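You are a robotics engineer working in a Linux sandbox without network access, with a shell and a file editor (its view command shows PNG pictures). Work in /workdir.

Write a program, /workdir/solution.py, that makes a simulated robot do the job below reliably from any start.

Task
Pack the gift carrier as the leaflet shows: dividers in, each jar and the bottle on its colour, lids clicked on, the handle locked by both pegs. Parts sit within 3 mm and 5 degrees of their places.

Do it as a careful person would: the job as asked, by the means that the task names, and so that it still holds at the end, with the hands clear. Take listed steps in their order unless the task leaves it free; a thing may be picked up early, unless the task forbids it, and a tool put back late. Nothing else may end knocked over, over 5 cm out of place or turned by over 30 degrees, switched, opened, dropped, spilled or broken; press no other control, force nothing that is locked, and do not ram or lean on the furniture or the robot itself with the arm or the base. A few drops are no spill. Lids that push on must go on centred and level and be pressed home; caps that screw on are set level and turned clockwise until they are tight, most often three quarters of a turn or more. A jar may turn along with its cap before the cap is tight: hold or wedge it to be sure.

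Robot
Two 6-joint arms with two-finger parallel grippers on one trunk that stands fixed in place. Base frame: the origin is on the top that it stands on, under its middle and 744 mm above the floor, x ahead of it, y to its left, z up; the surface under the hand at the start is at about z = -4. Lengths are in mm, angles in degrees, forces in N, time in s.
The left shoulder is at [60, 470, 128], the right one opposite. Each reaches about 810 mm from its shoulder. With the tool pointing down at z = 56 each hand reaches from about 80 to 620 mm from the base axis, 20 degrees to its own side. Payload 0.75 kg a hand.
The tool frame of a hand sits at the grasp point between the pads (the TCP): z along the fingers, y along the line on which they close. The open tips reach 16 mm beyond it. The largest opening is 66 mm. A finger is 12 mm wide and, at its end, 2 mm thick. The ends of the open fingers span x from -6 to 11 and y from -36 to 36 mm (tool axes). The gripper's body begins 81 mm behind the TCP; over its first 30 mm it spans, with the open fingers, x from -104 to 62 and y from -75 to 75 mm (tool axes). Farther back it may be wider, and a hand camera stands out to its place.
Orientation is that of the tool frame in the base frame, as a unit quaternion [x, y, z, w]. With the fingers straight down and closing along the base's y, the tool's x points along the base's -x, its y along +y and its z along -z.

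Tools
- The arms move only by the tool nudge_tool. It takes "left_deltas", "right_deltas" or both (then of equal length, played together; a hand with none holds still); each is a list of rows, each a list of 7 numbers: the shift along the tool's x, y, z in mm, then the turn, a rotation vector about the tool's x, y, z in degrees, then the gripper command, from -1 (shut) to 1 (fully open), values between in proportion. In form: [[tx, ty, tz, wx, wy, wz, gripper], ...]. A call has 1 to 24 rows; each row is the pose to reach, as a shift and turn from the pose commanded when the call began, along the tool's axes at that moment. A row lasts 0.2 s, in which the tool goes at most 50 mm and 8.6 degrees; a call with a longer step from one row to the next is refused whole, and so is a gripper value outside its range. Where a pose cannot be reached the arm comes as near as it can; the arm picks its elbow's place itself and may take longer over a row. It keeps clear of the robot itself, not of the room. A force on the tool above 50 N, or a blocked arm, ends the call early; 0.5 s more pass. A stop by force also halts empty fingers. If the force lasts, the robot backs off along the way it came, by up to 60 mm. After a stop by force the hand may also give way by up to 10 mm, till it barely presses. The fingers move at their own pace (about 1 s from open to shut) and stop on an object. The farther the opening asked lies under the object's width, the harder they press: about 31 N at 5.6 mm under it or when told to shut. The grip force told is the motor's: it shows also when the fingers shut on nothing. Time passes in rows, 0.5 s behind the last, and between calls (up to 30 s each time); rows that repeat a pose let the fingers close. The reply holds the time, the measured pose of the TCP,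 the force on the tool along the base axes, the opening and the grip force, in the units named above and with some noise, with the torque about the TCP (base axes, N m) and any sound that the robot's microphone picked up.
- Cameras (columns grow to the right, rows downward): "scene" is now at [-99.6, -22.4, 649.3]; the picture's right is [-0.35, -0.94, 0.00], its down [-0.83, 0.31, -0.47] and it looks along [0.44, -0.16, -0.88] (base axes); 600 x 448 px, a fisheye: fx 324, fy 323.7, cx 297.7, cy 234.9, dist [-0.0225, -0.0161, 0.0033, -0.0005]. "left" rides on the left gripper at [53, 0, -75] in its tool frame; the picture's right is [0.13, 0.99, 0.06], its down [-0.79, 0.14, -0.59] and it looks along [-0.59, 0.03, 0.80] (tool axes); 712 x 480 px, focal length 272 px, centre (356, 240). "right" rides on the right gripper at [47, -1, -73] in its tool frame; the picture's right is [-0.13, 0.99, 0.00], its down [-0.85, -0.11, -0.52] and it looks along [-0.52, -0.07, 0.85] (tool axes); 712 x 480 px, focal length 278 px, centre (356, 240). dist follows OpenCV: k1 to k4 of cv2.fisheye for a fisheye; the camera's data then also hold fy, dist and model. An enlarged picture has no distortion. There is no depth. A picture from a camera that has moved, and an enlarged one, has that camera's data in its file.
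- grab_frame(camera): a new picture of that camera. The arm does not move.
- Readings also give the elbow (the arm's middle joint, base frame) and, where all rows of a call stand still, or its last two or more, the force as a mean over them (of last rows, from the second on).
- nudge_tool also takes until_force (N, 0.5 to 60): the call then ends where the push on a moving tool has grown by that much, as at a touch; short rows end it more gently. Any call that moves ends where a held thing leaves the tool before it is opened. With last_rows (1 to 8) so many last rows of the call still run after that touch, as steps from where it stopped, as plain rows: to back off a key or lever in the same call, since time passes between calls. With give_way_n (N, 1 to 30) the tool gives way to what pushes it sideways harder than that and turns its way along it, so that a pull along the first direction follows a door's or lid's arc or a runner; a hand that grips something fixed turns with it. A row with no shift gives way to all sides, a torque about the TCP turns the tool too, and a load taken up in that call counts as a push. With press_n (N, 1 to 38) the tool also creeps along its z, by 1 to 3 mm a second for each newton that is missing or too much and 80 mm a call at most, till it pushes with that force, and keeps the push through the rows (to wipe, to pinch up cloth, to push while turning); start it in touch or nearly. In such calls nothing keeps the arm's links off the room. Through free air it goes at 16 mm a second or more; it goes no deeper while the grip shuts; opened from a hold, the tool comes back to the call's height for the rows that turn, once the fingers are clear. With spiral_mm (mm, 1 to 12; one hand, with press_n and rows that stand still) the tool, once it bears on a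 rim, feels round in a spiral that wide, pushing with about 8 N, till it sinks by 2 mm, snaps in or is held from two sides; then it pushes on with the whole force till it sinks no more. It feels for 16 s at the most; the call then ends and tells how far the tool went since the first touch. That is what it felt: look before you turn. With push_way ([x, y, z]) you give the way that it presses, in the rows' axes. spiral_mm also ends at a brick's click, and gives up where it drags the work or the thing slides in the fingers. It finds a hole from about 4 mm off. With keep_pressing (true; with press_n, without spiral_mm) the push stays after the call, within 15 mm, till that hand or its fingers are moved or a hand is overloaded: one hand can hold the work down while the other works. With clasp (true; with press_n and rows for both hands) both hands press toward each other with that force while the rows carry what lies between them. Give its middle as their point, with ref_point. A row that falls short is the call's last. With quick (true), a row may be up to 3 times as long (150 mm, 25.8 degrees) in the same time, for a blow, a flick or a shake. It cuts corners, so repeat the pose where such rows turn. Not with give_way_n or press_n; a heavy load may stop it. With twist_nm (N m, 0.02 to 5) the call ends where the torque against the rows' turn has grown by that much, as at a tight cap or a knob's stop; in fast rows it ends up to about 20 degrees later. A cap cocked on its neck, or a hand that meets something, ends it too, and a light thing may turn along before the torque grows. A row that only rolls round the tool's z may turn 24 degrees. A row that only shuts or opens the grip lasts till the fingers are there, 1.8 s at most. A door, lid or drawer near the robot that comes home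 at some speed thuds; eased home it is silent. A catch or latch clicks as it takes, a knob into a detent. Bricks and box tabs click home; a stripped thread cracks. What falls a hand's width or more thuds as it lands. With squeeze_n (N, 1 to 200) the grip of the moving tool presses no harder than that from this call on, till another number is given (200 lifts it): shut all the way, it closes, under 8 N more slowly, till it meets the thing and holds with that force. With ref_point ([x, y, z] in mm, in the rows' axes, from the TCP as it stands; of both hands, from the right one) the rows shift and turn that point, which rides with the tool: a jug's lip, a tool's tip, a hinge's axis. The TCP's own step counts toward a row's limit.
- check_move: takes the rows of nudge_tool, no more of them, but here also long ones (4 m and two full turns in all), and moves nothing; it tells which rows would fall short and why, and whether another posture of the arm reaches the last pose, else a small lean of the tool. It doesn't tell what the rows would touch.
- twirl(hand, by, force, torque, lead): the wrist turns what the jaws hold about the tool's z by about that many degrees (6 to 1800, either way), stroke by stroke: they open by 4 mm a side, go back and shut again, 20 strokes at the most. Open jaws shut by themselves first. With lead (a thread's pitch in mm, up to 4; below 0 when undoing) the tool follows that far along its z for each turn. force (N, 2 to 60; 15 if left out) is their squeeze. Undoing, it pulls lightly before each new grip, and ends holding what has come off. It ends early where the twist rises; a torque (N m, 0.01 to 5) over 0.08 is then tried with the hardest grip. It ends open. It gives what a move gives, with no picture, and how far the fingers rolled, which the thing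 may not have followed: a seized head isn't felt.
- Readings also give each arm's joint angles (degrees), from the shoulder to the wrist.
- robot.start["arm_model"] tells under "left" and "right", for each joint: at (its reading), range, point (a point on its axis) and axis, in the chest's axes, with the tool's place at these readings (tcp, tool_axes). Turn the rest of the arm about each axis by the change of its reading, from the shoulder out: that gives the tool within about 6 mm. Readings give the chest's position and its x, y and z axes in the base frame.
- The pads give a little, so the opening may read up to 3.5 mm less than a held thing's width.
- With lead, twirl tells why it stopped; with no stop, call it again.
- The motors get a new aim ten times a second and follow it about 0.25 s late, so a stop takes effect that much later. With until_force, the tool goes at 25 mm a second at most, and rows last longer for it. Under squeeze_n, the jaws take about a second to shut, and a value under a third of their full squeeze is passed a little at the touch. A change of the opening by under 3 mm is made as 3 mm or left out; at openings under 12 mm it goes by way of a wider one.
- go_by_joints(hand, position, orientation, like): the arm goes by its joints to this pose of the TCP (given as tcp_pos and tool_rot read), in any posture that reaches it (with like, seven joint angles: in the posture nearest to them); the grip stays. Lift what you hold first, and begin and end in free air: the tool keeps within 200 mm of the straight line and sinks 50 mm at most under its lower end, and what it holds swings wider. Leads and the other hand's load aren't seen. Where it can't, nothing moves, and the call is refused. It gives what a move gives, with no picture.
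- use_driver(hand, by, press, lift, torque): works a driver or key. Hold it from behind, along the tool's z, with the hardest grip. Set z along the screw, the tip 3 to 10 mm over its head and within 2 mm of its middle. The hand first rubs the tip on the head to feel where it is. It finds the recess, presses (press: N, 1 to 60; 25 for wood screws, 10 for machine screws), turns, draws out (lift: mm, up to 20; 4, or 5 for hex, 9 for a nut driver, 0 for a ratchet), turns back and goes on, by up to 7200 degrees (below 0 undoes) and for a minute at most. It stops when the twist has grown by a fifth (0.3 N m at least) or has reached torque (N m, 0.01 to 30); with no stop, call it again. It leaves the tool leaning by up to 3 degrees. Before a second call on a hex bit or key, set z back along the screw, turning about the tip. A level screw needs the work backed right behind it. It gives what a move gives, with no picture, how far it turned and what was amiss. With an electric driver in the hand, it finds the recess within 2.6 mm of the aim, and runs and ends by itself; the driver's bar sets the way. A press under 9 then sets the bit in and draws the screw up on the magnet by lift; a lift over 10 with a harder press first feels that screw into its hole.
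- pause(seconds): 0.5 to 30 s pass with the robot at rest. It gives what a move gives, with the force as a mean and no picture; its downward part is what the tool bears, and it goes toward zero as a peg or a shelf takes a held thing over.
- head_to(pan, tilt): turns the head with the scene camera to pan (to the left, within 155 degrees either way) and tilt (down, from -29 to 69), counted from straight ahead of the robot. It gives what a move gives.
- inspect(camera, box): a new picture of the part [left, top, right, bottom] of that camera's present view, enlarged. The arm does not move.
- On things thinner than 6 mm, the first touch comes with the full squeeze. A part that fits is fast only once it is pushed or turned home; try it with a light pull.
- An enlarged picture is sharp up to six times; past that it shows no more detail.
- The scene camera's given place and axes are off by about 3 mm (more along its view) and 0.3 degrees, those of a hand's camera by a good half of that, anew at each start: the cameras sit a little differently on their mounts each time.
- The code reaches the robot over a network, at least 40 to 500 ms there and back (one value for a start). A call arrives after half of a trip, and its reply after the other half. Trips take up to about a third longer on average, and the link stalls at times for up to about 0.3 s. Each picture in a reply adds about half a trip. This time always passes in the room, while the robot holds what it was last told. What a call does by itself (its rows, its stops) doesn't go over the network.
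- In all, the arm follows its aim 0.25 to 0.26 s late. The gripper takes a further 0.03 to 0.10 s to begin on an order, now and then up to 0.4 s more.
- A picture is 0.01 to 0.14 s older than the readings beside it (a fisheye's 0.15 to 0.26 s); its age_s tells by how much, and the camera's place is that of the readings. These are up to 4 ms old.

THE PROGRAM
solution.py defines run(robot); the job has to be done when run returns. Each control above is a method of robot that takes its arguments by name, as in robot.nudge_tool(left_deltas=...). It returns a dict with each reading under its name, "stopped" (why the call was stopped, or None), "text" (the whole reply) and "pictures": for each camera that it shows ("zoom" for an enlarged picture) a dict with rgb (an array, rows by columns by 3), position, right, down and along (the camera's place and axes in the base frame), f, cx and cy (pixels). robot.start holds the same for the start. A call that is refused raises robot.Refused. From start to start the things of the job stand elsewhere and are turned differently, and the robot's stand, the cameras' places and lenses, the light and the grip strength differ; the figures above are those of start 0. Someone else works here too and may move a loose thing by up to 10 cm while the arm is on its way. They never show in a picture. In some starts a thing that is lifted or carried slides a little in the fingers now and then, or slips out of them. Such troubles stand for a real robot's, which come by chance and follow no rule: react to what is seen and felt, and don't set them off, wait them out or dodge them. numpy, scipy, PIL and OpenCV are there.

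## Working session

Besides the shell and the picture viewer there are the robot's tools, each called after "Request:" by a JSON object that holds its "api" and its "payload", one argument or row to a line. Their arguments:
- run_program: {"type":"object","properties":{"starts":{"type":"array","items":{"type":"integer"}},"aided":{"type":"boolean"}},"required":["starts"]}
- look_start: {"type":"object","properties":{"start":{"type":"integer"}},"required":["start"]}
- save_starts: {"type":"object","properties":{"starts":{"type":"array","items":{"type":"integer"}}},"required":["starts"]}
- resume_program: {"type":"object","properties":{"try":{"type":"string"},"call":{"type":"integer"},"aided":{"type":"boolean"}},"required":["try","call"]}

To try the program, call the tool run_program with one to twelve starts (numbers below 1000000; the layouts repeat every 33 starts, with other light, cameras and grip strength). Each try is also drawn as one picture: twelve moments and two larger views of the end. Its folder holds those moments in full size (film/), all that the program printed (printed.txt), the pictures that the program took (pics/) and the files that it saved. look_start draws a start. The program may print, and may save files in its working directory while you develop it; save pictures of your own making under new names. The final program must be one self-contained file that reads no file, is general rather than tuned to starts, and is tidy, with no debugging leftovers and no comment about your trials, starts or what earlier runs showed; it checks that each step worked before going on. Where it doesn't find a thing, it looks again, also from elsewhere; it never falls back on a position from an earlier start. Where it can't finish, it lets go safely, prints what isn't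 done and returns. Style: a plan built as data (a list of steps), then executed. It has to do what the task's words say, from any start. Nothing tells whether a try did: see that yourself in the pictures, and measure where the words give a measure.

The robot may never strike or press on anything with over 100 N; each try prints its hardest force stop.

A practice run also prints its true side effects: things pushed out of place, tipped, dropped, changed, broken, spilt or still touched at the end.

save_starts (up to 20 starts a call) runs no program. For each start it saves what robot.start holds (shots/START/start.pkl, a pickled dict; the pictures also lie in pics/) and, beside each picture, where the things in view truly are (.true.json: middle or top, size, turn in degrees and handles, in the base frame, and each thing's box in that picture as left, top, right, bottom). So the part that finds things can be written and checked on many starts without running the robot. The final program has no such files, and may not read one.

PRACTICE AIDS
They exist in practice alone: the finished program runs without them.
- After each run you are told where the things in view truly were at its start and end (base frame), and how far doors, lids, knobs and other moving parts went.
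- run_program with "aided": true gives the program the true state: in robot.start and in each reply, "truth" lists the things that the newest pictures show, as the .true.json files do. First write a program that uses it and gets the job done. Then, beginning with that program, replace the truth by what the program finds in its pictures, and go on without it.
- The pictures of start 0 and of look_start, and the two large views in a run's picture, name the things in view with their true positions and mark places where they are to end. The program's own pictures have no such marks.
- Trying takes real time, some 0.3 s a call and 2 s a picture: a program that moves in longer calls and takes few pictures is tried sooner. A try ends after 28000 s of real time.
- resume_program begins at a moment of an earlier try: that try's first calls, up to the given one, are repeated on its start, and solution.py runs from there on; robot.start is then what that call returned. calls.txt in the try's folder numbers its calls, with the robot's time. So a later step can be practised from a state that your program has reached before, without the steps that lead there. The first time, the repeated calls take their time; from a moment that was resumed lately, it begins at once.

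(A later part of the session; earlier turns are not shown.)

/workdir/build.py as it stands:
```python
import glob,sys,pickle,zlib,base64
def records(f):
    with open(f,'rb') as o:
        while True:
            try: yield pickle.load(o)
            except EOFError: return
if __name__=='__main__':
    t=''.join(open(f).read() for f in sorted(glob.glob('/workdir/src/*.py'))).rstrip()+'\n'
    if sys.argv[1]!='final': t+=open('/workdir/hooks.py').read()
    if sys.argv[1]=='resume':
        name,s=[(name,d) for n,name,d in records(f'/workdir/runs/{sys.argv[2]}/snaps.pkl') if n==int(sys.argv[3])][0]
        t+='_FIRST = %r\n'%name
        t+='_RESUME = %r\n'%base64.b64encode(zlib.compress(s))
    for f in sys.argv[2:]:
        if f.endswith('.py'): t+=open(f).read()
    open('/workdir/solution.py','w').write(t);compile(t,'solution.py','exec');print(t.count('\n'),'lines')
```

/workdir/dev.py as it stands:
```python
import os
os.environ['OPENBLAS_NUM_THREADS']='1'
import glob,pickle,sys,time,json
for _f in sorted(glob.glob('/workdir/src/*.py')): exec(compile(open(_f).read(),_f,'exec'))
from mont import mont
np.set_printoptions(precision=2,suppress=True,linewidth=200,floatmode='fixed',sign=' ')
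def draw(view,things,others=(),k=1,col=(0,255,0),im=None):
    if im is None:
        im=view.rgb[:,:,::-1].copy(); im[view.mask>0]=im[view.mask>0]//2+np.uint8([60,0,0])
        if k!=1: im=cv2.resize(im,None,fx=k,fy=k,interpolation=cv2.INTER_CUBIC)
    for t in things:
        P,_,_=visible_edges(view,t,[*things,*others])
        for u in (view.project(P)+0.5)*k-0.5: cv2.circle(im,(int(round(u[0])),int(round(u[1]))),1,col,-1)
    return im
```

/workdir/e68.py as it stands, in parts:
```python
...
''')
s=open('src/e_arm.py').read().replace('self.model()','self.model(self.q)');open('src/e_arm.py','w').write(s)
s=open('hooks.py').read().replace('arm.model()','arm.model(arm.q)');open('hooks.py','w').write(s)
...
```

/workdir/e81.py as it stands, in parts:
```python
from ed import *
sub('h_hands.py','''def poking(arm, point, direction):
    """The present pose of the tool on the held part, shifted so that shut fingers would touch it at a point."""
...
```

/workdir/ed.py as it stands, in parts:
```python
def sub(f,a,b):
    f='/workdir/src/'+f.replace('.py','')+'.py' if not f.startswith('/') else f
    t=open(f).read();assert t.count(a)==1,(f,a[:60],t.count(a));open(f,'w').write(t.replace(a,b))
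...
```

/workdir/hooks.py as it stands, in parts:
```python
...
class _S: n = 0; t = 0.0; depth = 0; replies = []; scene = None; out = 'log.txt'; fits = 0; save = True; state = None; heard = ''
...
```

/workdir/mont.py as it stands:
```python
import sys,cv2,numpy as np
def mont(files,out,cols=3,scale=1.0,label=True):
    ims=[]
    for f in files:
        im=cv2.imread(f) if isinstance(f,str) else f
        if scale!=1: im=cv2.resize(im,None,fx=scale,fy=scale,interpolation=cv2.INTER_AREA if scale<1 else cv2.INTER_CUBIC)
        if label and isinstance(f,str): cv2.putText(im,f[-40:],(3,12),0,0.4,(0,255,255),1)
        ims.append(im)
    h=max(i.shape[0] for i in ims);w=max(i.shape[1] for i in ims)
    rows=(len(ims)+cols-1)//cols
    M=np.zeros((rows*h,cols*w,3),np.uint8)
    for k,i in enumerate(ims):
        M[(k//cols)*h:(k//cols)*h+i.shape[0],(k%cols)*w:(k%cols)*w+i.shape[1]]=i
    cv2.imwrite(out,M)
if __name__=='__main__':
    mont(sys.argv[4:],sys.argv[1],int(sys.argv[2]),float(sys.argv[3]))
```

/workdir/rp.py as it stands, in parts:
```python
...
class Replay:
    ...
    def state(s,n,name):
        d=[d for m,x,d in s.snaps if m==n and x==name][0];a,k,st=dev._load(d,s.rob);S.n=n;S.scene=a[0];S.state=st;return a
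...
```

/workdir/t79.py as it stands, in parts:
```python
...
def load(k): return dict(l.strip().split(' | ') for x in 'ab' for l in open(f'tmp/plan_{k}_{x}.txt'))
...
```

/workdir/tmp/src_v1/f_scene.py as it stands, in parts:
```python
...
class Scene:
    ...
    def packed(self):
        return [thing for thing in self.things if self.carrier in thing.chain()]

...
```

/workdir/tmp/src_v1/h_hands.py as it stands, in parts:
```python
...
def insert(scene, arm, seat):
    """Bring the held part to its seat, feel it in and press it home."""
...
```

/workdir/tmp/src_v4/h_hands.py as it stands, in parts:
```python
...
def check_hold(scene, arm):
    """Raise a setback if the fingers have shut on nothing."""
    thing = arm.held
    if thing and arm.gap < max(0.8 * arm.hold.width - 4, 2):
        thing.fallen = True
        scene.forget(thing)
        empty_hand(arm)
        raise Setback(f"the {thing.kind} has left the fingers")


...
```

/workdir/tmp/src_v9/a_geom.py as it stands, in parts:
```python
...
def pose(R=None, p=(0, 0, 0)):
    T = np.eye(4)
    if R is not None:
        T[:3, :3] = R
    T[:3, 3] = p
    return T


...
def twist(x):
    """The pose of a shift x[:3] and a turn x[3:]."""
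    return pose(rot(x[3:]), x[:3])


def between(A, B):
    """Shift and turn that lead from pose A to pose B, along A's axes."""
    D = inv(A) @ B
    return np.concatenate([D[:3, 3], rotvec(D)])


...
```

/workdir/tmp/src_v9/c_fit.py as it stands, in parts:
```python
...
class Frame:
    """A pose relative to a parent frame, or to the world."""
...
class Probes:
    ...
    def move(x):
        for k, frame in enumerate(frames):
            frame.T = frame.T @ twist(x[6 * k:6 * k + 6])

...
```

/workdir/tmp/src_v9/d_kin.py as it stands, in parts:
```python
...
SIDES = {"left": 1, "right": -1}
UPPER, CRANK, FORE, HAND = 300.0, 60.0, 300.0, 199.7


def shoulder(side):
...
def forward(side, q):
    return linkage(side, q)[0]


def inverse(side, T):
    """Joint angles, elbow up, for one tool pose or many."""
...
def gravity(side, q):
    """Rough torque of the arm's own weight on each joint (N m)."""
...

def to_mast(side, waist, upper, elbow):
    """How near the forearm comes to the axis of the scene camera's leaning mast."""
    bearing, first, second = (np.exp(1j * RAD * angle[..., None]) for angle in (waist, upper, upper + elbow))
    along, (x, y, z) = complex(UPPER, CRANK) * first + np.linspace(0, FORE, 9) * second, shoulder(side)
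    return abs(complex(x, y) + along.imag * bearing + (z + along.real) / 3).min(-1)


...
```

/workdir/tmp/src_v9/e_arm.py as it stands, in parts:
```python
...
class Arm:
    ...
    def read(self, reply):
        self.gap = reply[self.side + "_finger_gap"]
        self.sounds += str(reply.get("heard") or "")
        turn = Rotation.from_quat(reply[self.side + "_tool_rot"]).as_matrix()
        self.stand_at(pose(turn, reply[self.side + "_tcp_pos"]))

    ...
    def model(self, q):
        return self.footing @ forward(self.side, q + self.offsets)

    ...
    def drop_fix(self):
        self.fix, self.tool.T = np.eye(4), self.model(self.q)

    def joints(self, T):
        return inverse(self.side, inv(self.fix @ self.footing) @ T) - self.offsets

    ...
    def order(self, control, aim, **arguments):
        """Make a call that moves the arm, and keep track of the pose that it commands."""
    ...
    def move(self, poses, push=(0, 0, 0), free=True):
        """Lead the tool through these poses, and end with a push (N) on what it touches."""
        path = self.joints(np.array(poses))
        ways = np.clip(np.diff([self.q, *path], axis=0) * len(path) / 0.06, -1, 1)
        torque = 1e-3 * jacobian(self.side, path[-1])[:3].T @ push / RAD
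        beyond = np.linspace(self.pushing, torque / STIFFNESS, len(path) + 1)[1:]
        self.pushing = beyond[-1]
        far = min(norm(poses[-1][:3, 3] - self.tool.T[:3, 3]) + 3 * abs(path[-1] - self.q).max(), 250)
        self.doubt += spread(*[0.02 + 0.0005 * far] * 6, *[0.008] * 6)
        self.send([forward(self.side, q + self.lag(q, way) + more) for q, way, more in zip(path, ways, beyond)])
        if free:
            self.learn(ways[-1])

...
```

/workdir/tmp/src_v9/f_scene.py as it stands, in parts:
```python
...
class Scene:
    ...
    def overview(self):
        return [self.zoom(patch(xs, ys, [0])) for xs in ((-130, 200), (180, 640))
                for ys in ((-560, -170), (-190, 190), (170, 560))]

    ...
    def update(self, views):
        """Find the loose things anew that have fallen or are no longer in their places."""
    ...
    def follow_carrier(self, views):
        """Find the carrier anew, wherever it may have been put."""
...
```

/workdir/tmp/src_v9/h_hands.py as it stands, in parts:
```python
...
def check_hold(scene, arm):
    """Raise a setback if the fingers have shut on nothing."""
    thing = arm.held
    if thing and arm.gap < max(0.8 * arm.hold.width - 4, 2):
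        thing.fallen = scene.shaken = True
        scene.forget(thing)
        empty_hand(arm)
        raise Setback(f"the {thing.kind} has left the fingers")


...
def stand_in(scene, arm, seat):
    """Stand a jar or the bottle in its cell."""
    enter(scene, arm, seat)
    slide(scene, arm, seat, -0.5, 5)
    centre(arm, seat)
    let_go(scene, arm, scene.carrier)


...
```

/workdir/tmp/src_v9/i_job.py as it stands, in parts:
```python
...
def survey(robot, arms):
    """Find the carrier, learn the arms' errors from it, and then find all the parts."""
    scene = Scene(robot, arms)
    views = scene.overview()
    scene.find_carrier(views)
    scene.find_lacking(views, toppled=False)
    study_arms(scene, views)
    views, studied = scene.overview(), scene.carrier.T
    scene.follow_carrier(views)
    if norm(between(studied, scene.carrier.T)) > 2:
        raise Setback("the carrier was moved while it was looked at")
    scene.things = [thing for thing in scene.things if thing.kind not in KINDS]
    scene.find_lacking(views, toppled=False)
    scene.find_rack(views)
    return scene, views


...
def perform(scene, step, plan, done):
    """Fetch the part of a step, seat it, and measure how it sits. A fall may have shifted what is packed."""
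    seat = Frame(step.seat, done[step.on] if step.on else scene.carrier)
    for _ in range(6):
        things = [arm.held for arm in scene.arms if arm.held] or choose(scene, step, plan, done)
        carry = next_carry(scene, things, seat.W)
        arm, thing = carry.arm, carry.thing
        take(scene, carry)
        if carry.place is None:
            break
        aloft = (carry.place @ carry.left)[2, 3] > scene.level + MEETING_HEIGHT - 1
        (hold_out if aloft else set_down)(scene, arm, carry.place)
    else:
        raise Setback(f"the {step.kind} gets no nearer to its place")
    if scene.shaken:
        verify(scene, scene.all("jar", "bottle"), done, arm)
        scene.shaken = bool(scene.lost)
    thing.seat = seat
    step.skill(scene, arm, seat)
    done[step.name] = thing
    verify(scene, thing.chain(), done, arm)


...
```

Request:
{"api": "resume_program", "payload": {
  "try": "058_start305",
  "call": 327,
  "aided": true
}}

```text
start 305: the program ran to its end; ended at 607 s after 36 calls; force stops 0; side effects: gift clove is still touched; picture: runs/060_start305/film.png
truly, at the start (base frame, mm): gift carrier middle [326.0, 40.0, 20.0], turned -96.0 degrees; long divider middle [365.0, 280.0, 19.0], turned 83.0 degrees; short divider middle [325.0, 285.0, 19.0], turned 83.0 degrees; short divider middle [284.0, 290.0, 19.0], turned 83.0 degrees; star anise jar middle [402.0, -291.0, 30.0], turned -113.0 degrees; cinnamon jar middle [265.0, -323.0, 30.0], turned -89.0 degrees; cardamom jar middle [378.0, -205.0, 30.0], turned -88.0 degrees; clove jar middle [325.0, -141.0, 30.0], turned -160.0 degrees; coriander jar middle [488.0, -257.0, 30.0], turned -90.0 degrees; fish sauce bottle middle [306.0, -237.0, 46.0],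 turned 7.0 degrees; carrying handle middle [432.0, 155.0, 62.0], turned -83.0 degrees; locking peg middle [135.0, -82.0, 6.0], turned 154.0 degrees; locking peg middle [433.0, -74.0, 6.0], turned -156.0 degrees; jar lid middle [258.0, 384.0, 6.0], turned -100.0 degrees; jar lid middle [241.0, -155.0, 6.0], turned -75.0 degrees; jar lid middle [104.0, -171.0, 6.0], turned -135.0 degrees
truly, at the end (base frame, mm): gift carrier middle [325.0, 208.0, 20.0], turned -76.0 degrees; long divider middle [326.0, 208.0, 25.0], turned 104.0 degrees; short divider middle [318.0, 237.0, 25.0], turned -166.0 degrees; short divider middle [333.0, 178.0, 25.0], turned -166.0 degrees; star anise jar middle [281.0, 259.0, 40.0], turned -71.0 degrees; cinnamon jar middle [296.0, 199.0, 40.0], turned -75.0 degrees; cardamom jar middle [311.0, 139.0, 40.0], turned -65.0 degrees; clove jar middle [364.0, 5.0, 21.0], turned -140.0 degrees; coriander jar middle [370.0, 155.0, 40.0], turned -61.0 degrees; fish sauce bottle middle [306.0, -237.0, 46.0], turned 7.0 degrees; carrying handle middle [432.0, 155.0, 62.0], turned -83.0 degrees; locking peg middle [135.0, -82.0, 6.0], turned 154.0 degrees; locking peg middle [433.0, -74.0, 6.0], turned -156.0 degrees; jar lid middle [253.0, 403.0, 6.0], turned -101.0 degrees; jar lid middle [241.0, -155.0, 6.0], turned -75.0 degrees; jar lid middle [104.0, -171.0, 6.0], turned -135.0 degrees
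start [('gift ', [327.0, 39.0, 20.0]), ('clove', [325.0, -139.0, 51.0]), ('coria', [351.0, -25.0, 40.0])] [ 327.00 -134.00   21.00]
row8 [('gift ', [327.0, 43.0, 20.0]), ('clove', [322.0, -101.0, 48.0]), ('coria', [351.0, -21.0, 40.0])] [321.00 -92.00  18.00]
static [ -5.90  -6.80  -5.60  -4.70  -5.20  -5.70 -62.20 -73.80 -74.10 -72.80 -70.50 -67.50 -65.10 -62.40 -58.10 -52.90]
static [('gift ', [325.0, 208.0, 20.0]), ('clove', [366.0, 85.0, 72.0]), ('coria', [370.0, 155.0, 40.0])] [ 358.00   99.00   39.00]
2.5 [('gift ', [325.0, 208.0, 20.0]), ('clove', [375.0, 89.0, 76.0]), ('coria', [370.0, 155.0, 40.0])] [ 361.00  108.00   32.00]
4 [('gift ', [325.0, 208.0, 20.0]), ('clove', [377.0, 89.0, 75.0]), ('coria', [370.0, 155.0, 40.0])] [ 363.00  109.00   32.00]
the left arm was stopped: stopped in row 20 (left hand): the arm was blocked; the commanded pose is now the measured one
6 [('gift ', [325.0, 208.0, 20.0]), ('clove', [364.0, 5.0, 21.0]), ('coria', [370.0, 155.0, 40.0])] [351.00  31.00 -22.00]
calls 36 cpu 0
```

```bash
cd /workdir && cat > t92.py <<'EOF'
from build import records
import numpy as np
for n,name,k,r in records('runs/060_start305/replies.pkl'):
    if 5<=n<=9 and name=='nudge_tool':
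        print(n,name,np.round(k['left_deltas'],1).tolist(),r['t'],r['left_tcp_pos'],r['left_joint angles'],r['left_force'],r['stopped'])
        if n in (7,8): print(r['text'])
EOF
python3 t92.py
```

```text
5 nudge_tool [[5.6, 1.0, 9.1, 0.2, 1.9, -0.1, -1.0]] 528.9 [326.2, -129.0, 126.8] [64.0, 48.2, 0.0, 38.2, 7.3, 66.0, -2.9] [-5.5, 10.7, -5.3] None
6 nudge_tool [[-5.3, -2.3, -10.2, 0.1, 0.0, 0.2, -1.0]] 529.9 [325.7, -129.5, 138.0] [64.0, 48.9, 0.0, 34.7, 7.2, 68.9, -2.3] [-5.2, 11.4, -3.9] None
7 nudge_tool [[-5.3, -1.1, -10.4, 0.2, 0.0, 0.4, -1.0]] 531.0 [325.5, -129.1, 149.3] [64.0, 49.2, 0.0, 32.0, 7.2, 71.1, -2.6] [-5.3, 10.7, -4.5] None
t: 531.0
left_tcp_pos: [325.5, -129.1, 149.3]
left_tool_rot: [0.528, 0.813, -0.176, 0.173]
left_force: [-5.3, 10.7, -4.5]
left_moment: [-0.07, -0.05, 0.03]
left_finger_gap: 44.1
left_grip_force: 32.9
left_joint angles: [64.0, 49.2, 0.0, 32.0, 7.2, 71.1, -2.6]
left_elbow: [175.9, 231.1, 278.9]
right_tcp_pos: [305.3, -374.8, 316.7]
right_tool_rot: [0.704, -0.636, -0.253, -0.188]
right_force: [-2.1, 0.6, -2.1]
right_moment: [-0.07, -0.07, -0.09]
right_finger_gap: 51.9
right_grip_force: 0.0
right_joint angles: [-4.7, -16.2, 0.0, 97.8, 36.8, 106.4, -92.5]
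right_elbow: [32.9, -467.9, 432.9]
left joints allow a turn about the tool's z of: [170.0, -170.0]
chest position: [-0.1, 0.1, 127.9]
chest axes: [[1.0, 0.0, 0.0], [0.0, 1.0, 0.0], [0.0, 0.0, 1.0]]
head pan, tilt: [0.1, 64.0]
8 nudge_tool [[9.8, 17.0, -25.0, -2.0, -1.5, -3.5, -1.0]] 532.2 [334.8, -105.4, 92.3] [62.6, 47.5, 0.0, 44.6, 6.5, 65.5, -1.0] [20.7, -38.4, -6.1] None
t: 532.2
left_tcp_pos: [334.8, -105.4, 92.3]
left_tool_rot: [0.505, 0.839, -0.147, 0.139]
left_force: [20.7, -38.4, -6.1]
left_moment: [0.0, 0.12, -0.02]
left_finger_gap: 44.1
left_grip_force: 32.9
left_joint angles: [62.6, 47.5, 0.0, 44.6, 6.5, 65.5, -1.0]
left_elbow: [180.1, 237.8, 286.8]
right_tcp_pos: [305.3, -374.8, 316.7]
right_tool_rot: [0.704, -0.636, -0.253, -0.188]
right_force: [-1.2, 0.5, -2.6]
right_moment: [-0.05, -0.13, -0.11]
right_finger_gap: 51.9
right_grip_force: 0.0
right_joint angles: [-4.7, -16.2, 0.0, 97.8, 36.8, 106.4, -92.5]
right_elbow: [32.9, -467.9, 432.9]
left joints allow a turn about the tool's z of: [170.0, -170.0]
chest position: [-0.1, 0.1, 127.9]
chest axes: [[1.0, 0.0, 0.0], [0.0, 1.0, 0.0], [0.0, 0.0, 1.0]]
head pan, tilt: [0.1, 64.0]
9 nudge_tool [[15.8, 17.6, -8.8, -1.7, -0.1, -3.2, -1.0]] 533.8 [323.8, -94.3, 80.4] [63.2, 43.5, 0.0, 54.1, 6.1, 60.2, 1.4] [5.6, -18.0, -2.6] None
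```

```bash
cd /workdir && cat > t93.py <<'EOF'
from rp import *
R=Replay('058_start305')
scene,arm,seat=R.state(327,'stand_in')
aim=arm.aim
for n,name,k,r in records('runs/060_start305/replies.pkl'):
    if name=='nudge_tool':
        aim=aim@twist(np.array(k['left_deltas'][-1][:6]))
        T=pose(Rotation.from_quat(r['left_tool_rot']).as_matrix(),r['left_tcp_pos'])
        extra=[l for l in r['text'].split('\n') if l.strip() and not l.startswith(('t:', 'left_', 'right_', 'chest', 'head pan')) and 'joints allow' not in l]
        print(n,len(k['left_deltas']),r['t'],inverse('left',aim).round(1).tolist(),(inverse('left',T)-inverse('left',aim)).round(1).tolist(),(T-aim)[:3,3].round().tolist(),r['left_force'],r['left_moment'],extra)
EOF
./py t93.py
```

```text
2 1 525.4 [-64.1, 45.7, 43.6, -7.2, 59.4, 2.7] [0.1, 2.5, 1.6, -0.1, -0.4, -0.0] [-1.0, 5.0, -39.0] [1.4, -2.5, -5.5] [-0.12, 0.0, -0.02] []
3 1 526.6 [-64.2, 45.5, 41.6, -7.3, 61.5, 2.8] [0.1, 2.5, 1.7, -0.1, -0.3, -0.0] [-1.0, 5.0, -40.0] [0.3, -1.3, -5.7] [-0.08, -0.08, -0.01] []
4 1 527.7 [-64.2, 45.5, 39.3, -7.2, 63.8, 2.7] [0.1, 2.4, 1.8, -0.0, -0.4, -0.1] [-1.0, 4.0, -39.0] [0.4, 0.2, -4.5] [-0.14, 0.0, 0.03] []
5 1 528.9 [-64.1, 47.7, 36.7, -7.3, 66.2, 2.7] [0.1, 0.4, 1.7, -0.0, -0.3, 0.2] [-1.0, 4.0, -16.0] [-5.5, 10.7, -5.3] [-0.1, -0.05, 0.02] []
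6 1 529.9 [-64.2, 48.2, 33.5, -7.2, 68.9, 2.5] [0.1, 0.7, 1.2, -0.0, 0.1, -0.2] [-0.0, 3.0, -16.0] [-5.2, 11.4, -3.9] [-0.09, 0.04, -0.01] []
7 1 531.0 [-64.1, 49.0, 29.7, -7.3, 71.9, 2.6] [0.1, 0.0, 2.6, 0.0, -0.9, 0.0] [-0.0, 3.0, -17.0] [-5.3, 10.7, -4.5] [-0.07, -0.05, 0.03] []
8 1 532.2 [-62.7, 39.5, 44.7, -6.2, 65.0, 0.5] [0.1, 7.8, 0.2, -0.3, 0.3, 0.5] [-0.0, 0.0, -89.0] [20.7, -38.4, -6.1] [0.0, 0.12, -0.02] []
9 1 533.8 [-61.4, 34.1, 54.6, -5.2, 60.6, -1.6] [-1.8, 9.3, -0.4, -0.9, -0.4, 0.2] [-19.0, -12.0, -98.0] [5.6, -18.0, -2.6] [-0.31, 0.07, 0.01] []
11 1 535.4 [-60.1, 29.6, 62.6, -4.1, 57.2, -3.8] [-1.6, 9.4, -0.4, -1.1, 0.2, 0.4] [-17.0, -10.0, -97.0] [3.8, -12.6, -2.8] [-0.13, 0.11, 0.06] []
12 1 536.5 [-58.9, 25.6, 69.5, -3.0, 54.5, -6.3] [-1.1, 9.5, -0.5, -0.6, 0.5, 0.0] [-11.0, -7.0, -94.0] [4.5, -13.8, -3.9] [-0.21, 0.15, 0.07] []
13 1 537.8 [-57.6, 21.9, 75.6, -1.8, 52.2, -8.8] [-1.1, 9.2, -0.1, -0.4, -0.0, 0.1] [-10.0, -7.0, -90.0] [4.4, -13.3, -5.0] [-0.24, 0.04, 0.01] []
14 1 538.9 [-56.4, 18.5, 81.3, -0.5, 50.3, -11.4] [-1.3, 9.2, -0.4, 0.1, 0.2, -0.1] [-10.0, -8.0, -86.0] [4.4, -13.8, -3.7] [-0.22, 0.1, -0.01] []
15 1 539.9 [-55.2, 15.2, 86.5, 0.9, 48.7, -14.2] [-1.3, 9.0, -0.2, 0.3, -0.1, -0.0] [-9.0, -7.0, -82.0] [4.9, -13.0, -4.7] [-0.23, 0.05, -0.01] []
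16 1 541.0 [-54.1, 12.0, 91.3, 2.3, 47.4, -17.1] [-1.3, 9.0, -0.3, 0.1, 0.1, 0.1] [-8.0, -7.0, -78.0] [5.0, -13.2, -3.7] [-0.27, 0.04, 0.0] []
17 1 542.1 [-53.0, 8.9, 95.9, 3.7, 46.3, -20.0] [-1.7, 8.6, -0.1, 0.9, -0.3, -0.6] [-9.0, -9.0, -73.0] [4.4, -12.5, -4.7] [-0.31, 0.04, -0.04] []
18 1 543.2 [-51.9, 5.8, 100.2, 5.2, 45.5, -23.0] [-1.3, 8.2, -0.2, 0.8, -0.3, -0.1] [-6.0, -8.0, -66.0] [4.3, -8.1, -0.9] [-0.18, 0.1, -0.03] []
20 24 549.5 [-60.6, 32.4, 59.9, -4.6, 58.3, -3.1] [0.1, 7.4, 1.0, 0.5, 0.3, 0.0] [-0.0, 6.0, -86.0] [-4.5, 8.0, -2.9] [-0.04, -0.05, 0.0] []
21 24 555.2 [-64.2, 47.5, 42.4, -7.3, 61.2, 2.8] [0.3, 5.8, -0.4, -0.5, -0.1, 0.3] [0.0, 3.0, -63.0] [-0.8, -0.2, 4.9] [-0.04, -0.05, 0.02] []
22 2 556.4 [-64.2, 47.9, 46.1, -7.4, 57.1, 2.8] [0.2, 5.1, -1.0, -0.6, -0.1, 0.5] [0.0, 2.0, -51.0] [1.5, -2.3, 20.9] [0.25, 0.1, -0.03] []
23 24 562.2 [-59.7, 28.2, 65.0, -3.8, 56.3, -4.6] [-0.1, 9.7, -0.4, -0.1, 1.0, 0.4] [-2.0, 1.0, -100.0] [6.2, -10.4, -3.1] [0.11, 0.13, -0.02] []
24 17 566.5 [-51.9, 5.8, 100.2, 5.2, 45.5, -23.0] [-0.4, 8.8, 0.0, 0.9, 0.3, -0.2] [-2.0, 0.0, -73.0] [4.7, -4.9, -3.0] [0.06, 0.13, 0.07] []
26 24 572.8 [-60.6, 32.4, 59.9, -4.6, 58.3, -3.1] [0.2, 7.5, 0.8, 0.2, 0.6, 0.2] [-0.0, 6.0, -85.0] [-4.3, 7.2, -3.1] [-0.05, -0.04, 0.01] []
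27 24 578.5 [-64.2, 47.5, 42.4, -7.3, 61.2, 2.8] [0.3, 6.7, -0.4, -0.6, 0.1, 0.6] [-0.0, 5.0, -74.0] [2.8, -6.1, 13.3] [0.23, 0.08, -0.03] []
28 2 579.9 [-64.2, 47.9, 46.1, -7.4, 57.1, 2.8] [0.3, 5.3, -1.5, -0.7, 0.0, 0.6] [1.0, 1.0, -51.0] [2.9, -4.9, 21.3] [0.22, 0.09, -0.11] []
29 24 585.6 [-54.7, 13.5, 89.0, 1.6, 48.0, -15.6] [-0.3, 9.1, 0.0, 0.9, 0.3, 0.0] [-1.0, 1.0, -83.0] [3.7, -7.1, -4.1] [0.07, 0.18, 0.01] []
30 5 587.5 [-51.9, 5.8, 100.2, 5.2, 45.5, -23.0] [-0.4, 9.0, -0.2, 1.4, 0.5, -0.6] [-0.0, 0.0, -73.0] [4.5, -5.6, -3.6] [-0.07, 0.05, 0.03] []
32 24 593.8 [-60.6, 32.4, 59.9, -4.6, 58.3, -3.1] [0.2, 7.2, 1.3, 0.2, -0.1, -0.0] [0.0, 6.0, -85.0] [-4.8, 7.8, -4.3] [-0.04, -0.04, 0.02] []
33 24 599.4 [-64.2, 47.5, 42.4, -7.3, 61.2, 2.8] [0.3, 6.8, -0.6, -0.5, 0.3, 0.6] [-0.0, 5.0, -74.0] [2.8, -5.3, 10.7] [0.23, 0.08, -0.02] []
34 2 600.8 [-64.2, 47.9, 46.1, -7.4, 57.1, 2.8] [0.3, 4.8, -0.6, -0.7, -0.5, 0.7] [1.0, 2.0, -51.0] [2.2, -3.9, 20.6] [0.24, 0.07, -0.09] []
35 22 605.8 [-51.9, 5.8, 100.2, 5.2, 45.5, -23.0] [-5.0, 25.7, -17.4, -4.3, 4.5, 10.3] [-8.0, -82.0, -126.0] [-3.7, 5.4, -2.4] [-0.04, -0.09, -0.02] ['stops so far: 1', 'stopped in row 20 (left hand): the arm was blocked; the commanded pose is now the measured one']
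```

```bash
cd /workdir && cat > exp/speed3.py <<'EOF'

def execute(scene, plan, done):
    arm = scene.arms[0]
    def slow(q):
        n = int(abs(np.array(q) - arm.q).max() / 1.5) + 1
        arm.move([arm.model(x) for x in np.linspace(arm.q, q, n + 1)[1:]], free=False)
    def sync(q):
        T = forward('left', np.array(q, float))
        arm.order(arm.robot.go_by_joints, T, hand='left', position=T[:3, 3].tolist(), orientation=Rotation.from_matrix(T[:3, :3]).as_quat().tolist(), like=np.insert(np.tile((-1, 1), 3) * q, 2, 0).tolist())
    arm.drop_fix()
    slow(arm.q + (0, -16, -5, 0, 21, 0)); slow(arm.q + (-13, 0, 0, 0, 0, 0))
    def test(q0, dq, n):
        q0 = np.array((-77, q0[0], q0[1], -7, q0[2], 3), float); dq = np.array((0, dq[0], dq[1], 0, dq[2], 0))
        sync((-77, 30, 50, -7, 72, 3)); slow(q0 + (0, -1, 3, 0, -2, 0)); slow(q0)
        a0 = inverse(arm.side, arm.aim); d0 = (arm.q - a0)[[1, 2, 4]]
        aims = [forward(arm.side, a0 + dq * (i + 1) / n) for i in range(n)]
        deltas = [[*between(arm.aim, T).tolist(), -1] for T in aims]
        t = _S.t; why = ''
        try: arm.order(arm.robot.nudge_tool, aims[-1], left_deltas=deltas)
        except Setback as e: why = str(e)[24:100]
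        print('a0', a0[[1, 2]].round(1).tolist(), 'dq', dq[1:3].tolist(), 'n', n, 'dev', d0.round(1).tolist(), '->', (arm.q - a0 - dq)[[1, 2, 4]].round(1).tolist(), 'dt %.1f' % (_S.t - t), why)
    for q0, dq, n in (((49, 31, 72), (-9.5, 15, -7), 1), ((49, 31, 72), (-9.5, 15, -7), 2), ((49, 31, 72), (-9.5, 15, -7), 4), ((49, 31, 72), (-7, 12, -5), 1),
                      ((40, 31, 80), (-9.5, 15, -7), 1), ((42, 45, 65), (-8, 12, -5), 1), ((49, 26, 75), (-9, 17, -8), 1), ((40, 45, 65), (9.5, -17, 7), 1)):
        test(q0, dq, n)
EOF
python3 build.py resume 058_start305 327 exp/speed3.py
```

```text
2597 lines
```

Request:
{"api": "resume_program", "payload": {
  "try": "058_start305",
  "call": 327,
  "aided": false
}}

```text
start 305: the program ran to its end; ended at 547 s after 11 calls; force stops 1, the hardest at 50 N; side effects: gift clove is still touched; picture: runs/061_start305/film.png
truly, at the start (base frame, mm): gift carrier middle [326.0, 40.0, 20.0], turned -96.0 degrees; long divider middle [365.0, 280.0, 19.0], turned 83.0 degrees; short divider middle [325.0, 285.0, 19.0], turned 83.0 degrees; short divider middle [284.0, 290.0, 19.0], turned 83.0 degrees; star anise jar middle [402.0, -291.0, 30.0], turned -113.0 degrees; cinnamon jar middle [265.0, -323.0, 30.0], turned -89.0 degrees; cardamom jar middle [378.0, -205.0, 30.0], turned -88.0 degrees; clove jar middle [325.0, -141.0, 30.0], turned -160.0 degrees; coriander jar middle [488.0, -257.0, 30.0], turned -90.0 degrees; fish sauce bottle middle [306.0, -237.0, 46.0], turned 7.0 degrees; carrying handle middle [432.0, 155.0, 62.0], turned -83.0 degrees; locking peg middle [135.0, -82.0, 6.0], turned 154.0 degrees; locking peg middle [433.0, -74.0, 6.0], turned -156.0 degrees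; jar lid middle [258.0, 384.0, 6.0], turned -100.0 degrees; jar lid middle [241.0, -155.0, 6.0], turned -75.0 degrees; jar lid middle [104.0, -171.0, 6.0], turned -135.0 degrees
truly, at the end (base frame, mm): gift carrier middle [327.0, 39.0, 20.0], turned -96.0 degrees; long divider middle [327.0, 39.0, 25.0], turned 84.0 degrees; short divider middle [330.0, 69.0, 25.0], turned 174.0 degrees; short divider middle [324.0, 8.0, 25.0], turned 174.0 degrees; star anise jar middle [302.0, 103.0, 40.0], turned -92.0 degrees; cinnamon jar middle [296.0, 42.0, 40.0], turned -95.0 degrees; cardamom jar middle [290.0, -20.0, 40.0], turned -86.0 degrees; clove jar middle [175.0, -132.0, 34.0], turned -179.0 degrees; coriander jar middle [351.0, -25.0, 40.0], turned -80.0 degrees; fish sauce bottle middle [306.0, -237.0, 46.0], turned 7.0 degrees; carrying handle middle [432.0, 155.0, 62.0], turned -83.0 degrees; locking peg middle [135.0, -82.0, 6.0], turned 154.0 degrees; locking peg middle [433.0, -74.0, 6.0], turned -156.0 degrees; jar lid middle [258.0, 384.0, 6.0], turned -100.0 degrees; jar lid middle [241.0, -155.0, 6.0], turned -75.0 degrees; jar lid middle [104.0, -171.0, 6.0], turned -135.0 degrees
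a0 [46.9, 29.9] dq [-9.5, 15.0] n 1 dev [2.0, 1.1, -0.1] -> [4.4, 0.4, 0.1] dt 1.2 
a0 [48.7, 29.9] dq [-9.5, 15.0] n 2 dev [1.2, 0.1, 0.7] -> [8.5, 0.4, 0.6] dt 1.7 : stopped in row 2 (left hand): the arm was blocked; the commanded pose is n
^^^^^^^^^^^^^^^^^^^^^^^^^^^^^^^^^^^^^^^^^^^^^^^^^^^^^^^^^^^^^^^^^^^^^^^^^^^^^^^^^^^^^^
  File "solution.py", line 1020, in order
    raise Setback(f"the {self.side} arm was stopped: {reply['stopped']}")
<run_path>.Setback: the left arm was stopped: stopped (left hand): the force on the tool passed its limit at 50 N (the readings are from after the stop); the commanded pose is now the measured one

calls 11 cpu 0
```

```bash
cd /workdir && cat > t92.py <<'EOF'
import sys
from dev import *
from build import records
for n,name,k,r in records(f'runs/{sys.argv[1]}/replies.pkl'):
    if 'left_tcp_pos' in r:
        T=pose(Rotation.from_quat(r['left_tool_rot']).as_matrix(),r['left_tcp_pos'])
        extra=[l for l in r.get('text','').split('\n') if l.strip() and not l.startswith(('t:', 'left_', 'right_', 'chest', 'head pan')) and 'joints allow' not in l]
        print(n,name,len(k.get('left_deltas',[])),r['t'],r['left_tcp_pos'],r['left_joint angles'],r['left_force'],'g %.1f'%gravity('left',inverse('left',T))[1],str(extra)[:150])
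EOF
./py t92.py 061_start305
cat > t94.py <<'EOF'
# all earlier dev runs: shoulder load at the start of each call vs. how far the tool ended below its goal
import glob,re
from dev import *
from build import records
rows=[]
for d in sorted(glob.glob('runs/0[345]*_start*/replies.pkl')):
    run=d.split('/')[1]
    if run[:3] in ('059',): continue
    try: R=list(records(d))
    except Exception as e: continue
    for n,name,k,r in R:
        for side in SIDES:
            if side+'_deltas' in k:
                T=pose(Rotation.from_quat(r[side+'_tool_rot']).as_matrix(),r[side+'_tcp_pos']);q=inverse(side,T)
                rows.append((run,n,side,gravity(side,q)[1],q[1],q[2],r[side+'_finger_gap'],r[side+'_grip_force']))
import pickle;pickle.dump(rows,open('tmp/g.pkl','wb'))
g=np.array([r[3] for r in rows]);held=np.array([r[7]>10 and 42<r[6]<49 for r in rows])
print(len({r[0] for r in rows}),'runs')
for lo in np.arange(7.5,10.5,.25):
    m=(g>=lo)&(g<lo+.25)
    print(lo,m.sum(),len({rows[i][0] for i in np.where(m)[0]}),'held',sorted({rows[i][0][:3]+'_'+rows[i][0][9:]+rows[i][2][0] for i in np.where(m&held)[0]})[:14] if lo>8.7 else len({rows[i][0] for i in np.where(m&held)[0]}))
EOF
./py t94.py
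```

```text
0 start 0 523.5 [328.0, -130.2, 84.1] [64.0, 48.4, 0.0, 46.1, 7.4, 57.4, -2.9] [0.4, -1.9, -6.0] g 9.4 []
1 nudge_tool 15 527.5 [296.3, -74.5, 252.2] [64.2, 32.9, 0.0, 41.5, 7.1, 78.4, -2.5] [0.9, -1.9, -5.2] g 8.2 []
2 nudge_tool 9 530.3 [165.3, -113.0, 254.2] [77.5, 32.7, 0.0, 41.4, 7.0, 78.6, -2.3] [-0.4, 0.0, -2.2] g 8.2 []
3 go_by_joints 0 531.6 [169.4, -114.1, 205.0] [77.2, 32.8, 0.0, 50.1, 6.9, 72.4, -2.9] [2.1, -12.9, 0.8] g 8.3 []
4 nudge_tool 11 534.9 [184.2, -173.3, 146.6] [77.1, 49.2, 0.0, 32.4, 7.0, 70.9, -2.7] [0.4, -0.9, -1.2] g 9.4 []
5 nudge_tool 2 536.3 [185.1, -172.7, 157.8] [77.0, 49.0, 0.0, 30.9, 6.7, 72.1, -3.1] [1.2, -7.6, -1.8] g 9.3 []
6 nudge_tool 1 537.5 [181.8, -155.7, 152.2] [77.0, 41.9, 0.0, 44.9, 6.9, 65.5, -3.0] [5.3, -22.9, -0.7] g 9.0 []
7 go_by_joints 0 538.7 [171.8, -115.3, 207.5] [77.0, 32.9, 0.0, 49.6, 6.9, 72.2, -2.9] [2.2, -11.1, 0.1] g 8.3 []
8 nudge_tool 11 541.8 [184.2, -171.6, 146.4] [77.1, 48.4, 0.0, 33.9, 6.9, 70.3, -3.0] [-3.3, 11.2, -4.2] g 9.3 []
9 nudge_tool 2 543.1 [184.8, -172.9, 151.2] [77.1, 49.9, 0.0, 30.2, 6.7, 72.7, -2.8] [-1.0, 5.2, -3.0] g 9.4 []
10 nudge_tool 2 544.8 [181.0, -153.0, 84.9] [77.1, 47.9, 0.0, 45.0, 6.7, 66.0, -2.9] [-2.5, 8.1, -4.3] g 9.3 ['stops so far: 1', 'stopped in row 2 (left hand): the arm was blocked; the commanded pose is now the measured one']
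11 go_by_joints 0 546.5 [174.5, -127.9, 66.6] [77.1, 47.1, 0.0, 48.7, 6.8, 69.9, -2.9] [-1.3, 5.9, -3.9] g 9.1 ['stops so far: 2, the hardest at 50 N', 'stopped (left hand): the force on the tool passed its limit at 50 N (the readings are from after the stop); 
108 runs
7.5 1778 98 held 47
7.75 3058 99 held 56
8.0 2600 102 held 60
8.25 3205 97 held 47
8.5 2200 97 held 49
8.75 1401 85 held ['031_34r', '031_41r', '031_46l', '031_46r', '031_48r', '035_38l', '035_38r', '036_37r', '036_42r', '036_49l', '036_49r', '036_50r', '036_52r', '041_67r']
9.0 995 59 held ['031_34l', '031_45r', '035_38r', '036_37l', '036_42r', '036_49l', '036_49r', '041_67l', '041_67r', '041_70l', '041_71r', '041_74r', '041_75r', '042_78r']
9.25 193 27 held ['031_41l', '031_48l', '036_42r', '036_49r', '041_74l', '042_81l', '042_82r', '048_57r', '051_114l', '051_115r', '058_305l']
9.5 108 14 held ['042_82l', '044_23r', '046_23r', '046_56r', '048_89r', '050_100r', '051_115l', '053_122r', '054_122r', '055_89r']
9.75 3 1 held []
10.0 3 1 held []
10.25 0 0 held []
```

```bash
cd /workdir && cat > t95.py <<'EOF'
import glob,re,pickle
import numpy as np
rows=pickle.load(open('tmp/g.pkl','rb'))
G={(r[0],r[1]):r for r in rows}
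out=[];big=[]
for run in sorted({r[0] for r in rows}):
    try: L=open(f'runs/{run}/log.txt').read().split('\n')
    except: continue
    take=None;prev=None;lift=False
    for i,l in enumerate(L):
        m=re.match(r' *(\d+) +(\d+) +(.*)',l)
        if not m: continue
        n=int(m[1]);t=m[3]
        if t.startswith('>take'): take=t;lift=False
        if t.startswith('fingers 0.0') and take: lift=True;continue
        mm=re.match(r'mv (\d+) \[(.*?)\] miss \[(.*?)\]',t)
        if mm and (run,n) in G:
            miss=np.array(mm[3].split(),float);g=G[(run,n)]
            if lift and take:
                out.append([g[3],run,n,take[6:60],miss[2],None]);take=None;lift=False
            elif out and out[-1][5] is None and out[-1][1]==run: out[-1][5]=miss[2]
            if miss[2]<-16: big.append((run,n,mm[1],miss.round().tolist(),'g %.1f'%g[3],'before %.1f'%(prev[3] if prev else 0),g[6]))
            prev=g
for kind in ('jar','bottle','lid','handle','peg','divider'):
    o=sorted([x for x in out if kind+'@' in x[3]],reverse=True,key=lambda x:x[0])
    print(kind,len(o),'g>8.5 %d >8.75 %d >9 %d >9.25 %d'%tuple(sum(x[0]>v for x in o) for v in (8.5,8.75,9,9.25)))
    for x in o[:14 if kind=='jar' else 5 if kind in('bottle','lid') else 2]: print('  %.2f'%x[0],*x[1:])
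print(len(big))
for b in big[:30]: print(*b)
EOF
python3 t95.py
```

```text
jar 512 g>8.5 16 >8.75 15 >9 12 >9.25 6
  10.11 031_start34 345 left jar@[387, -250, 14] cost 8.2 tilt 40 seat q[-70,  1.55 1.61
  9.67 031_start34 293 left jar@[450, -121, -8] cost 9.3 tilt 40 seat q[-58,  -0.18 0.14
  9.64 041_start67 219 left jar@[450, -120, -8] cost 9.3 tilt 40 seat q[-57,  -3.08 0.04
  9.35 041_start74 282 left jar@[327, -136, -3] cost 6.7 tilt 28 seat q[-65,  -3.71 -1.75
  9.35 058_start305 327 left jar@[327, -136, -2] cost 6.7 tilt 28 seat q[-64,  -7.63 -10.02
  9.33 031_start41 320 left jar@[326, -136, -2] cost 6.6 tilt 28 seat q[-65,  -2.23 -0.6
  9.20 036_start37 345 left jar@[426, -56, -4] cost 6.0 tilt 24 seat q[-56, 4 -4.41 -4.67
  9.16 050_start107 310 left jar@[326, -136, -1] cost 6.7 tilt 33 seat q[-67,  -6.26 -0.85
  9.13 050_start100 273 left jar@[374, -84, -8] cost 5.5 tilt 24 seat q[-62, 4 -2.92 -1.76
  9.11 031_start34 378 left jar@[375, -84, -9] cost 5.5 tilt 24 seat q[-61, 4 -3.13 -0.32
  9.09 041_start67 287 left jar@[375, -83, -8] cost 5.5 tilt 24 seat q[-61, 4 -3.47 -0.21
  9.00 048_start57 268 left jar@[279, -120, -5] cost 6.0 tilt 24 seat q[-70,  -1.07 -0.94
  8.95 048_start53 245 left jar@[319, -90, -6] cost 5.2 tilt 20 seat q[-66, 4 -4.76 -1.22
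  8.95 051_start115 221 left jar@[316, -100, -8] cost 5.2 tilt 24 seat q[-67,  -2.24 -0.65
bottle 113 g>8.5 3 >8.75 2 >9 1 >9.25 1
  9.40 036_start42 596 right bottle@[304, 0, 16] cost 14.6 tilt 48 seat q[44, -4.62 -2.44
  8.96 036_start49 366 right bottle@[402, 1, 14] cost 44.5 tilt 110 [263.0, 4 -4.82 1.62
  8.50 048_start53 334 right bottle@[394, -6, -7] cost 4.4 tilt 12 seat q[55, -0.73 -1.24
  8.15 034_start41 43 left bottle@[341, 8, 67] cost 16.6 tilt 54 [150.0, 180 -3.83 -0.57
  7.26 031_start33 387 right bottle@[435, -193, -3] cost 4.1 tilt 0 seat q[37 -2.34 -1.48
lid 495 g>8.5 85 >8.75 62 >9 34 >9.25 15
  9.64 051_start115 530 left lid@[65, -230, -9] cost 8.8 tilt 40 seat q[-89, 5 0.77 1.54
  9.62 042_start82 490 left lid@[66, -229, -8] cost 8.8 tilt 40 seat q[-89, 5 2.66 0.17
  9.53 044_start23 460 right lid@[473, 53, -9] cost 7.2 tilt 28 seat q[50, 54 2.14 -0.32
  9.52 046_start56 485 right lid@[473, 52, -9] cost 7.2 tilt 28 seat q[50, 54 -2.28 -0.29
  9.52 048_start89 436 right lid@[473, 53, -9] cost 7.2 tilt 28 seat q[50, 54 1.9 0.28
handle 121 g>8.5 1 >8.75 0 >9 0 >9.25 0
  8.57 036_start52 980 right handle@[271, 2, 7] cost 19.5 tilt 90 [300.0, -24 0.1 0.29
  8.38 031_start45 700 left handle@[444, 55, 0] cost 5.2 tilt 24 seat q[-38,  0.23 -1.15
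peg 300 g>8.5 14 >8.75 10 >9 5 >9.25 3
  9.71 050_start103 590 left peg@[446, -73, -5] cost 15.8 tilt 40 seat q[-44,  3.2 -0.06
  9.28 050_start102 564 left peg@[454, -17, -3] cost 10.0 tilt 20 seat q[-46,  0.48 0.83
divider 336 g>8.5 4 >8.75 3 >9 0 >9.25 0
  8.89 042_start84 92 right short divider@[247, 133, -2] cost 8.0 tilt 20 se -1.07 -0.5
  8.87 051_start117 94 right short divider@[247, 133, -2] cost 7.8 tilt 20 se -0.17 -0.39
3
051_start114 160 32 [7.0, -407.0, -27.0] g 2.7 before 2.7 0.0
051_start118 59 16 [-11.0, 282.0, -23.0] g 3.0 before 3.0 0.0
058_start305 244 28 [99.0, -395.0, -22.0] g 4.5 before 4.5 0.0
```

```bash
cd /workdir && python3 chk.py 058_start310; grep -E "MEASURED (jar|bottle)|>perform|>review" runs/058_start310/log.txt | sed -E 's/ +/ /g' | cut -c1-110
```

```text
058_start310 div 0.5 0.9 0.5 end j0.7 j0.5 j2.2 j1.9 j1.6 b1.0 h0.6 p0.8/7 p0.4/4 | true jars 1.2 0.8 2.6 1.9 1.9 0.6 tilts p4 p4 snaps 5 watches 40
 48 103 >perform long divider
 94 172 >perform short divider 1
 139 224 >perform short divider 2
 183 273 >perform jar 1
 212 312 MEASURED jar 0.9 0.0 [-0.49 -0.54 0.56] [-0.02 0.02 0.00] seat [-59, -30]
 212 312 >perform jar 2
 237 345 MEASURED jar 0.9 0.0 [ 0.12 -0.84 0.42] [ 0.00 0.00 -0.00] seat [0, -30]
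 237 345 >perform jar 3
 267 383 MEASURED jar 1.1 0.0 [ 0.51 -0.78 0.59] [-0.00 -0.00 -0.00] seat [59, -30]
 267 383 >perform jar 4
 296 422 MEASURED jar 1.0 0.0 [-0.52 -0.78 0.30] [-0.01 0.03 0.00] seat [-59, 30]
 296 422 >perform jar 5
 330 467 MEASURED jar 0.6 0.0 [-0.32 0.20 0.51] [-0.00 0.02 0.00] seat [59, 30]
 330 467 >perform bottle
 357 508 MEASURED bottle 1.2 0.1 [ 0.06 -0.91 0.83] [-0.04 -0.08 -0.00] seat [0, 30]
 357 508 >perform lid 1
 390 552 MEASURED jar 0.6 0.1 [-0.54 0.19 0.16] [ 0.00 0.05 -0.00] seat [-59, -30]
 390 552 >perform lid 2
 425 606 MEASURED jar 0.4 0.0 [ 0.32 -0.22 0.20] [ 0.00 0.03 -0.00] seat [0, -30]
 425 606 >perform lid 3
 462 651 MEASURED jar 2.1 0.0 [ 2.07 -0.32 0.21] [-0.01 0.00 0.00] seat [59, -30]
 462 651 >perform lid 4
 498 699 MEASURED jar 1.8 0.1 [-1.47 -0.93 0.23] [ 0.01 0.05 -0.00] seat [-59, 30]
 498 699 >perform lid 5
 535 745 MEASURED jar 1.6 0.0 [-1.52 -0.22 0.30] [ 0.02 0.00 -0.00] seat [59, 30]
 535 745 >review check of the cells
 540 753 MEASURED jar 0.6 0.1 [-0.55 0.31 0.10] [ 0.02 0.07 -0.00] seat [-59, -30]
 540 753 MEASURED jar 0.5 0.1 [ 0.37 -0.25 0.12] [ 0.01 0.05 -0.00] seat [0, -30]
 540 753 MEASURED jar 2.2 0.0 [ 2.16 -0.26 0.15] [ 0.01 0.02 -0.00] seat [59, -30]
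 540 753 MEASURED jar 1.8 0.1 [-1.56 -0.90 0.16] [ 0.02 0.07 -0.00] seat [-59, 30]
 540 753 MEASURED jar 1.6 0.0 [-1.60 -0.22 0.18] [ 0.01 0.01 -0.00] seat [59, 30]
 540 753 MEASURED bottle 1.1 0.1 [-0.00 -0.91 0.53] [-0.03 -0.05 -0.00] seat [0, 30]
 540 753 >perform handle
 570 791 >perform peg 1
 627 898 >perform peg 2
 665 946 >review last check
 670 956 MEASURED jar 0.7 0.1 [-0.62 0.23 0.23] [ 0.01 0.08 -0.00] seat [-59, -30]
 670 956 MEASURED jar 0.5 0.0 [ 0.34 -0.40 0.15] [-0.01 0.04 0.00] seat [0, -30]
 670 956 MEASURED jar 2.2 0.0 [ 2.15 -0.37 0.18] [ 0.01 0.01 -0.00] seat [59, -30]
 670 956 MEASURED jar 1.9 0.0 [-1.60 -0.93 0.25] [ 0.00 0.05 -0.00] seat [-59, 30]
 670 956 MEASURED jar 1.6 0.0 [-1.53 -0.28 0.14] [ 0.02 0.00 -0.00] seat [59, 30]
 670 956 MEASURED bottle 1.0 0.0 [ 0.07 -0.96 0.42] [-0.03 -0.00 -0.00] seat [0, 30]
```

```bash
cd /workdir && cat > e82.py <<'EOF'
from ed import sub
sub('d_kin.py','''def to_mast(side, waist, upper, elbow):''','''def paced(side, start, path):
    """A path of joint angles, with more steps where the shoulder lifts an outstretched arm, which it does slowly."""
    steps = []
    for a, b in zip([start, *path], path):
        pace = max(1.6 * (SHOULDER_STRENGTH - gravity(side, a)[1]), 0.8)
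        steps += [*np.linspace(a, b, int(max(a[1] - b[1], 0) / pace) + 2)[1:]]
    return np.array(steps)


def to_mast(side, waist, upper, elbow):''')
sub('d_kin.py','''300.0, 199.7
''','''300.0, 199.7
SHOULDER_STRENGTH = 9.8
''')
sub('e_arm.py','''        path = self.joints(np.array(poses))
''','''        path = paced(self.side, self.q, self.joints(np.array(poses)))
''')
sub('i_job.py','''    views = scene.overview()
    scene.follow_carrier(views)
    scene.update(views)
''','''    views, scene.shaken = scene.overview(), True
    scene.follow_carrier(views)
    scene.update(views)
''')
sub('i_job.py','A fall may have shifted what is packed.','A setback may have shifted what is packed.')
sub('h_hands.py','thing.fallen = scene.shaken = True','thing.fallen = True')
EOF
python3 e82.py; grep -n shaken src/*.py
cat > exp/one.py <<'EOF'

def execute(scene, plan, done):
    arm = scene.arms[0]
    step = next(s for s in plan if s.name not in done); seat = arm.held.seat = Frame(step.seat, scene.carrier)
    stand_in(scene, arm, seat)
EOF
python3 build.py resume 058_start305 327 exp/one.py
```

```text
src/f_scene.py:27:        self.carrier, self.lost, self.shaken, self.rng = None, {}, False, np.random.default_rng(0)
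src/h_hands.py:424:        priors[thing] = scene.resting(thing, 2.5 if scene.shaken else 1.5, 0.2)
src/i_job.py:102:    if scene.shaken:
src/i_job.py:104:        scene.shaken = bool(scene.lost)
src/i_job.py:154:    views, scene.shaken = scene.overview(), True
2588 lines
```

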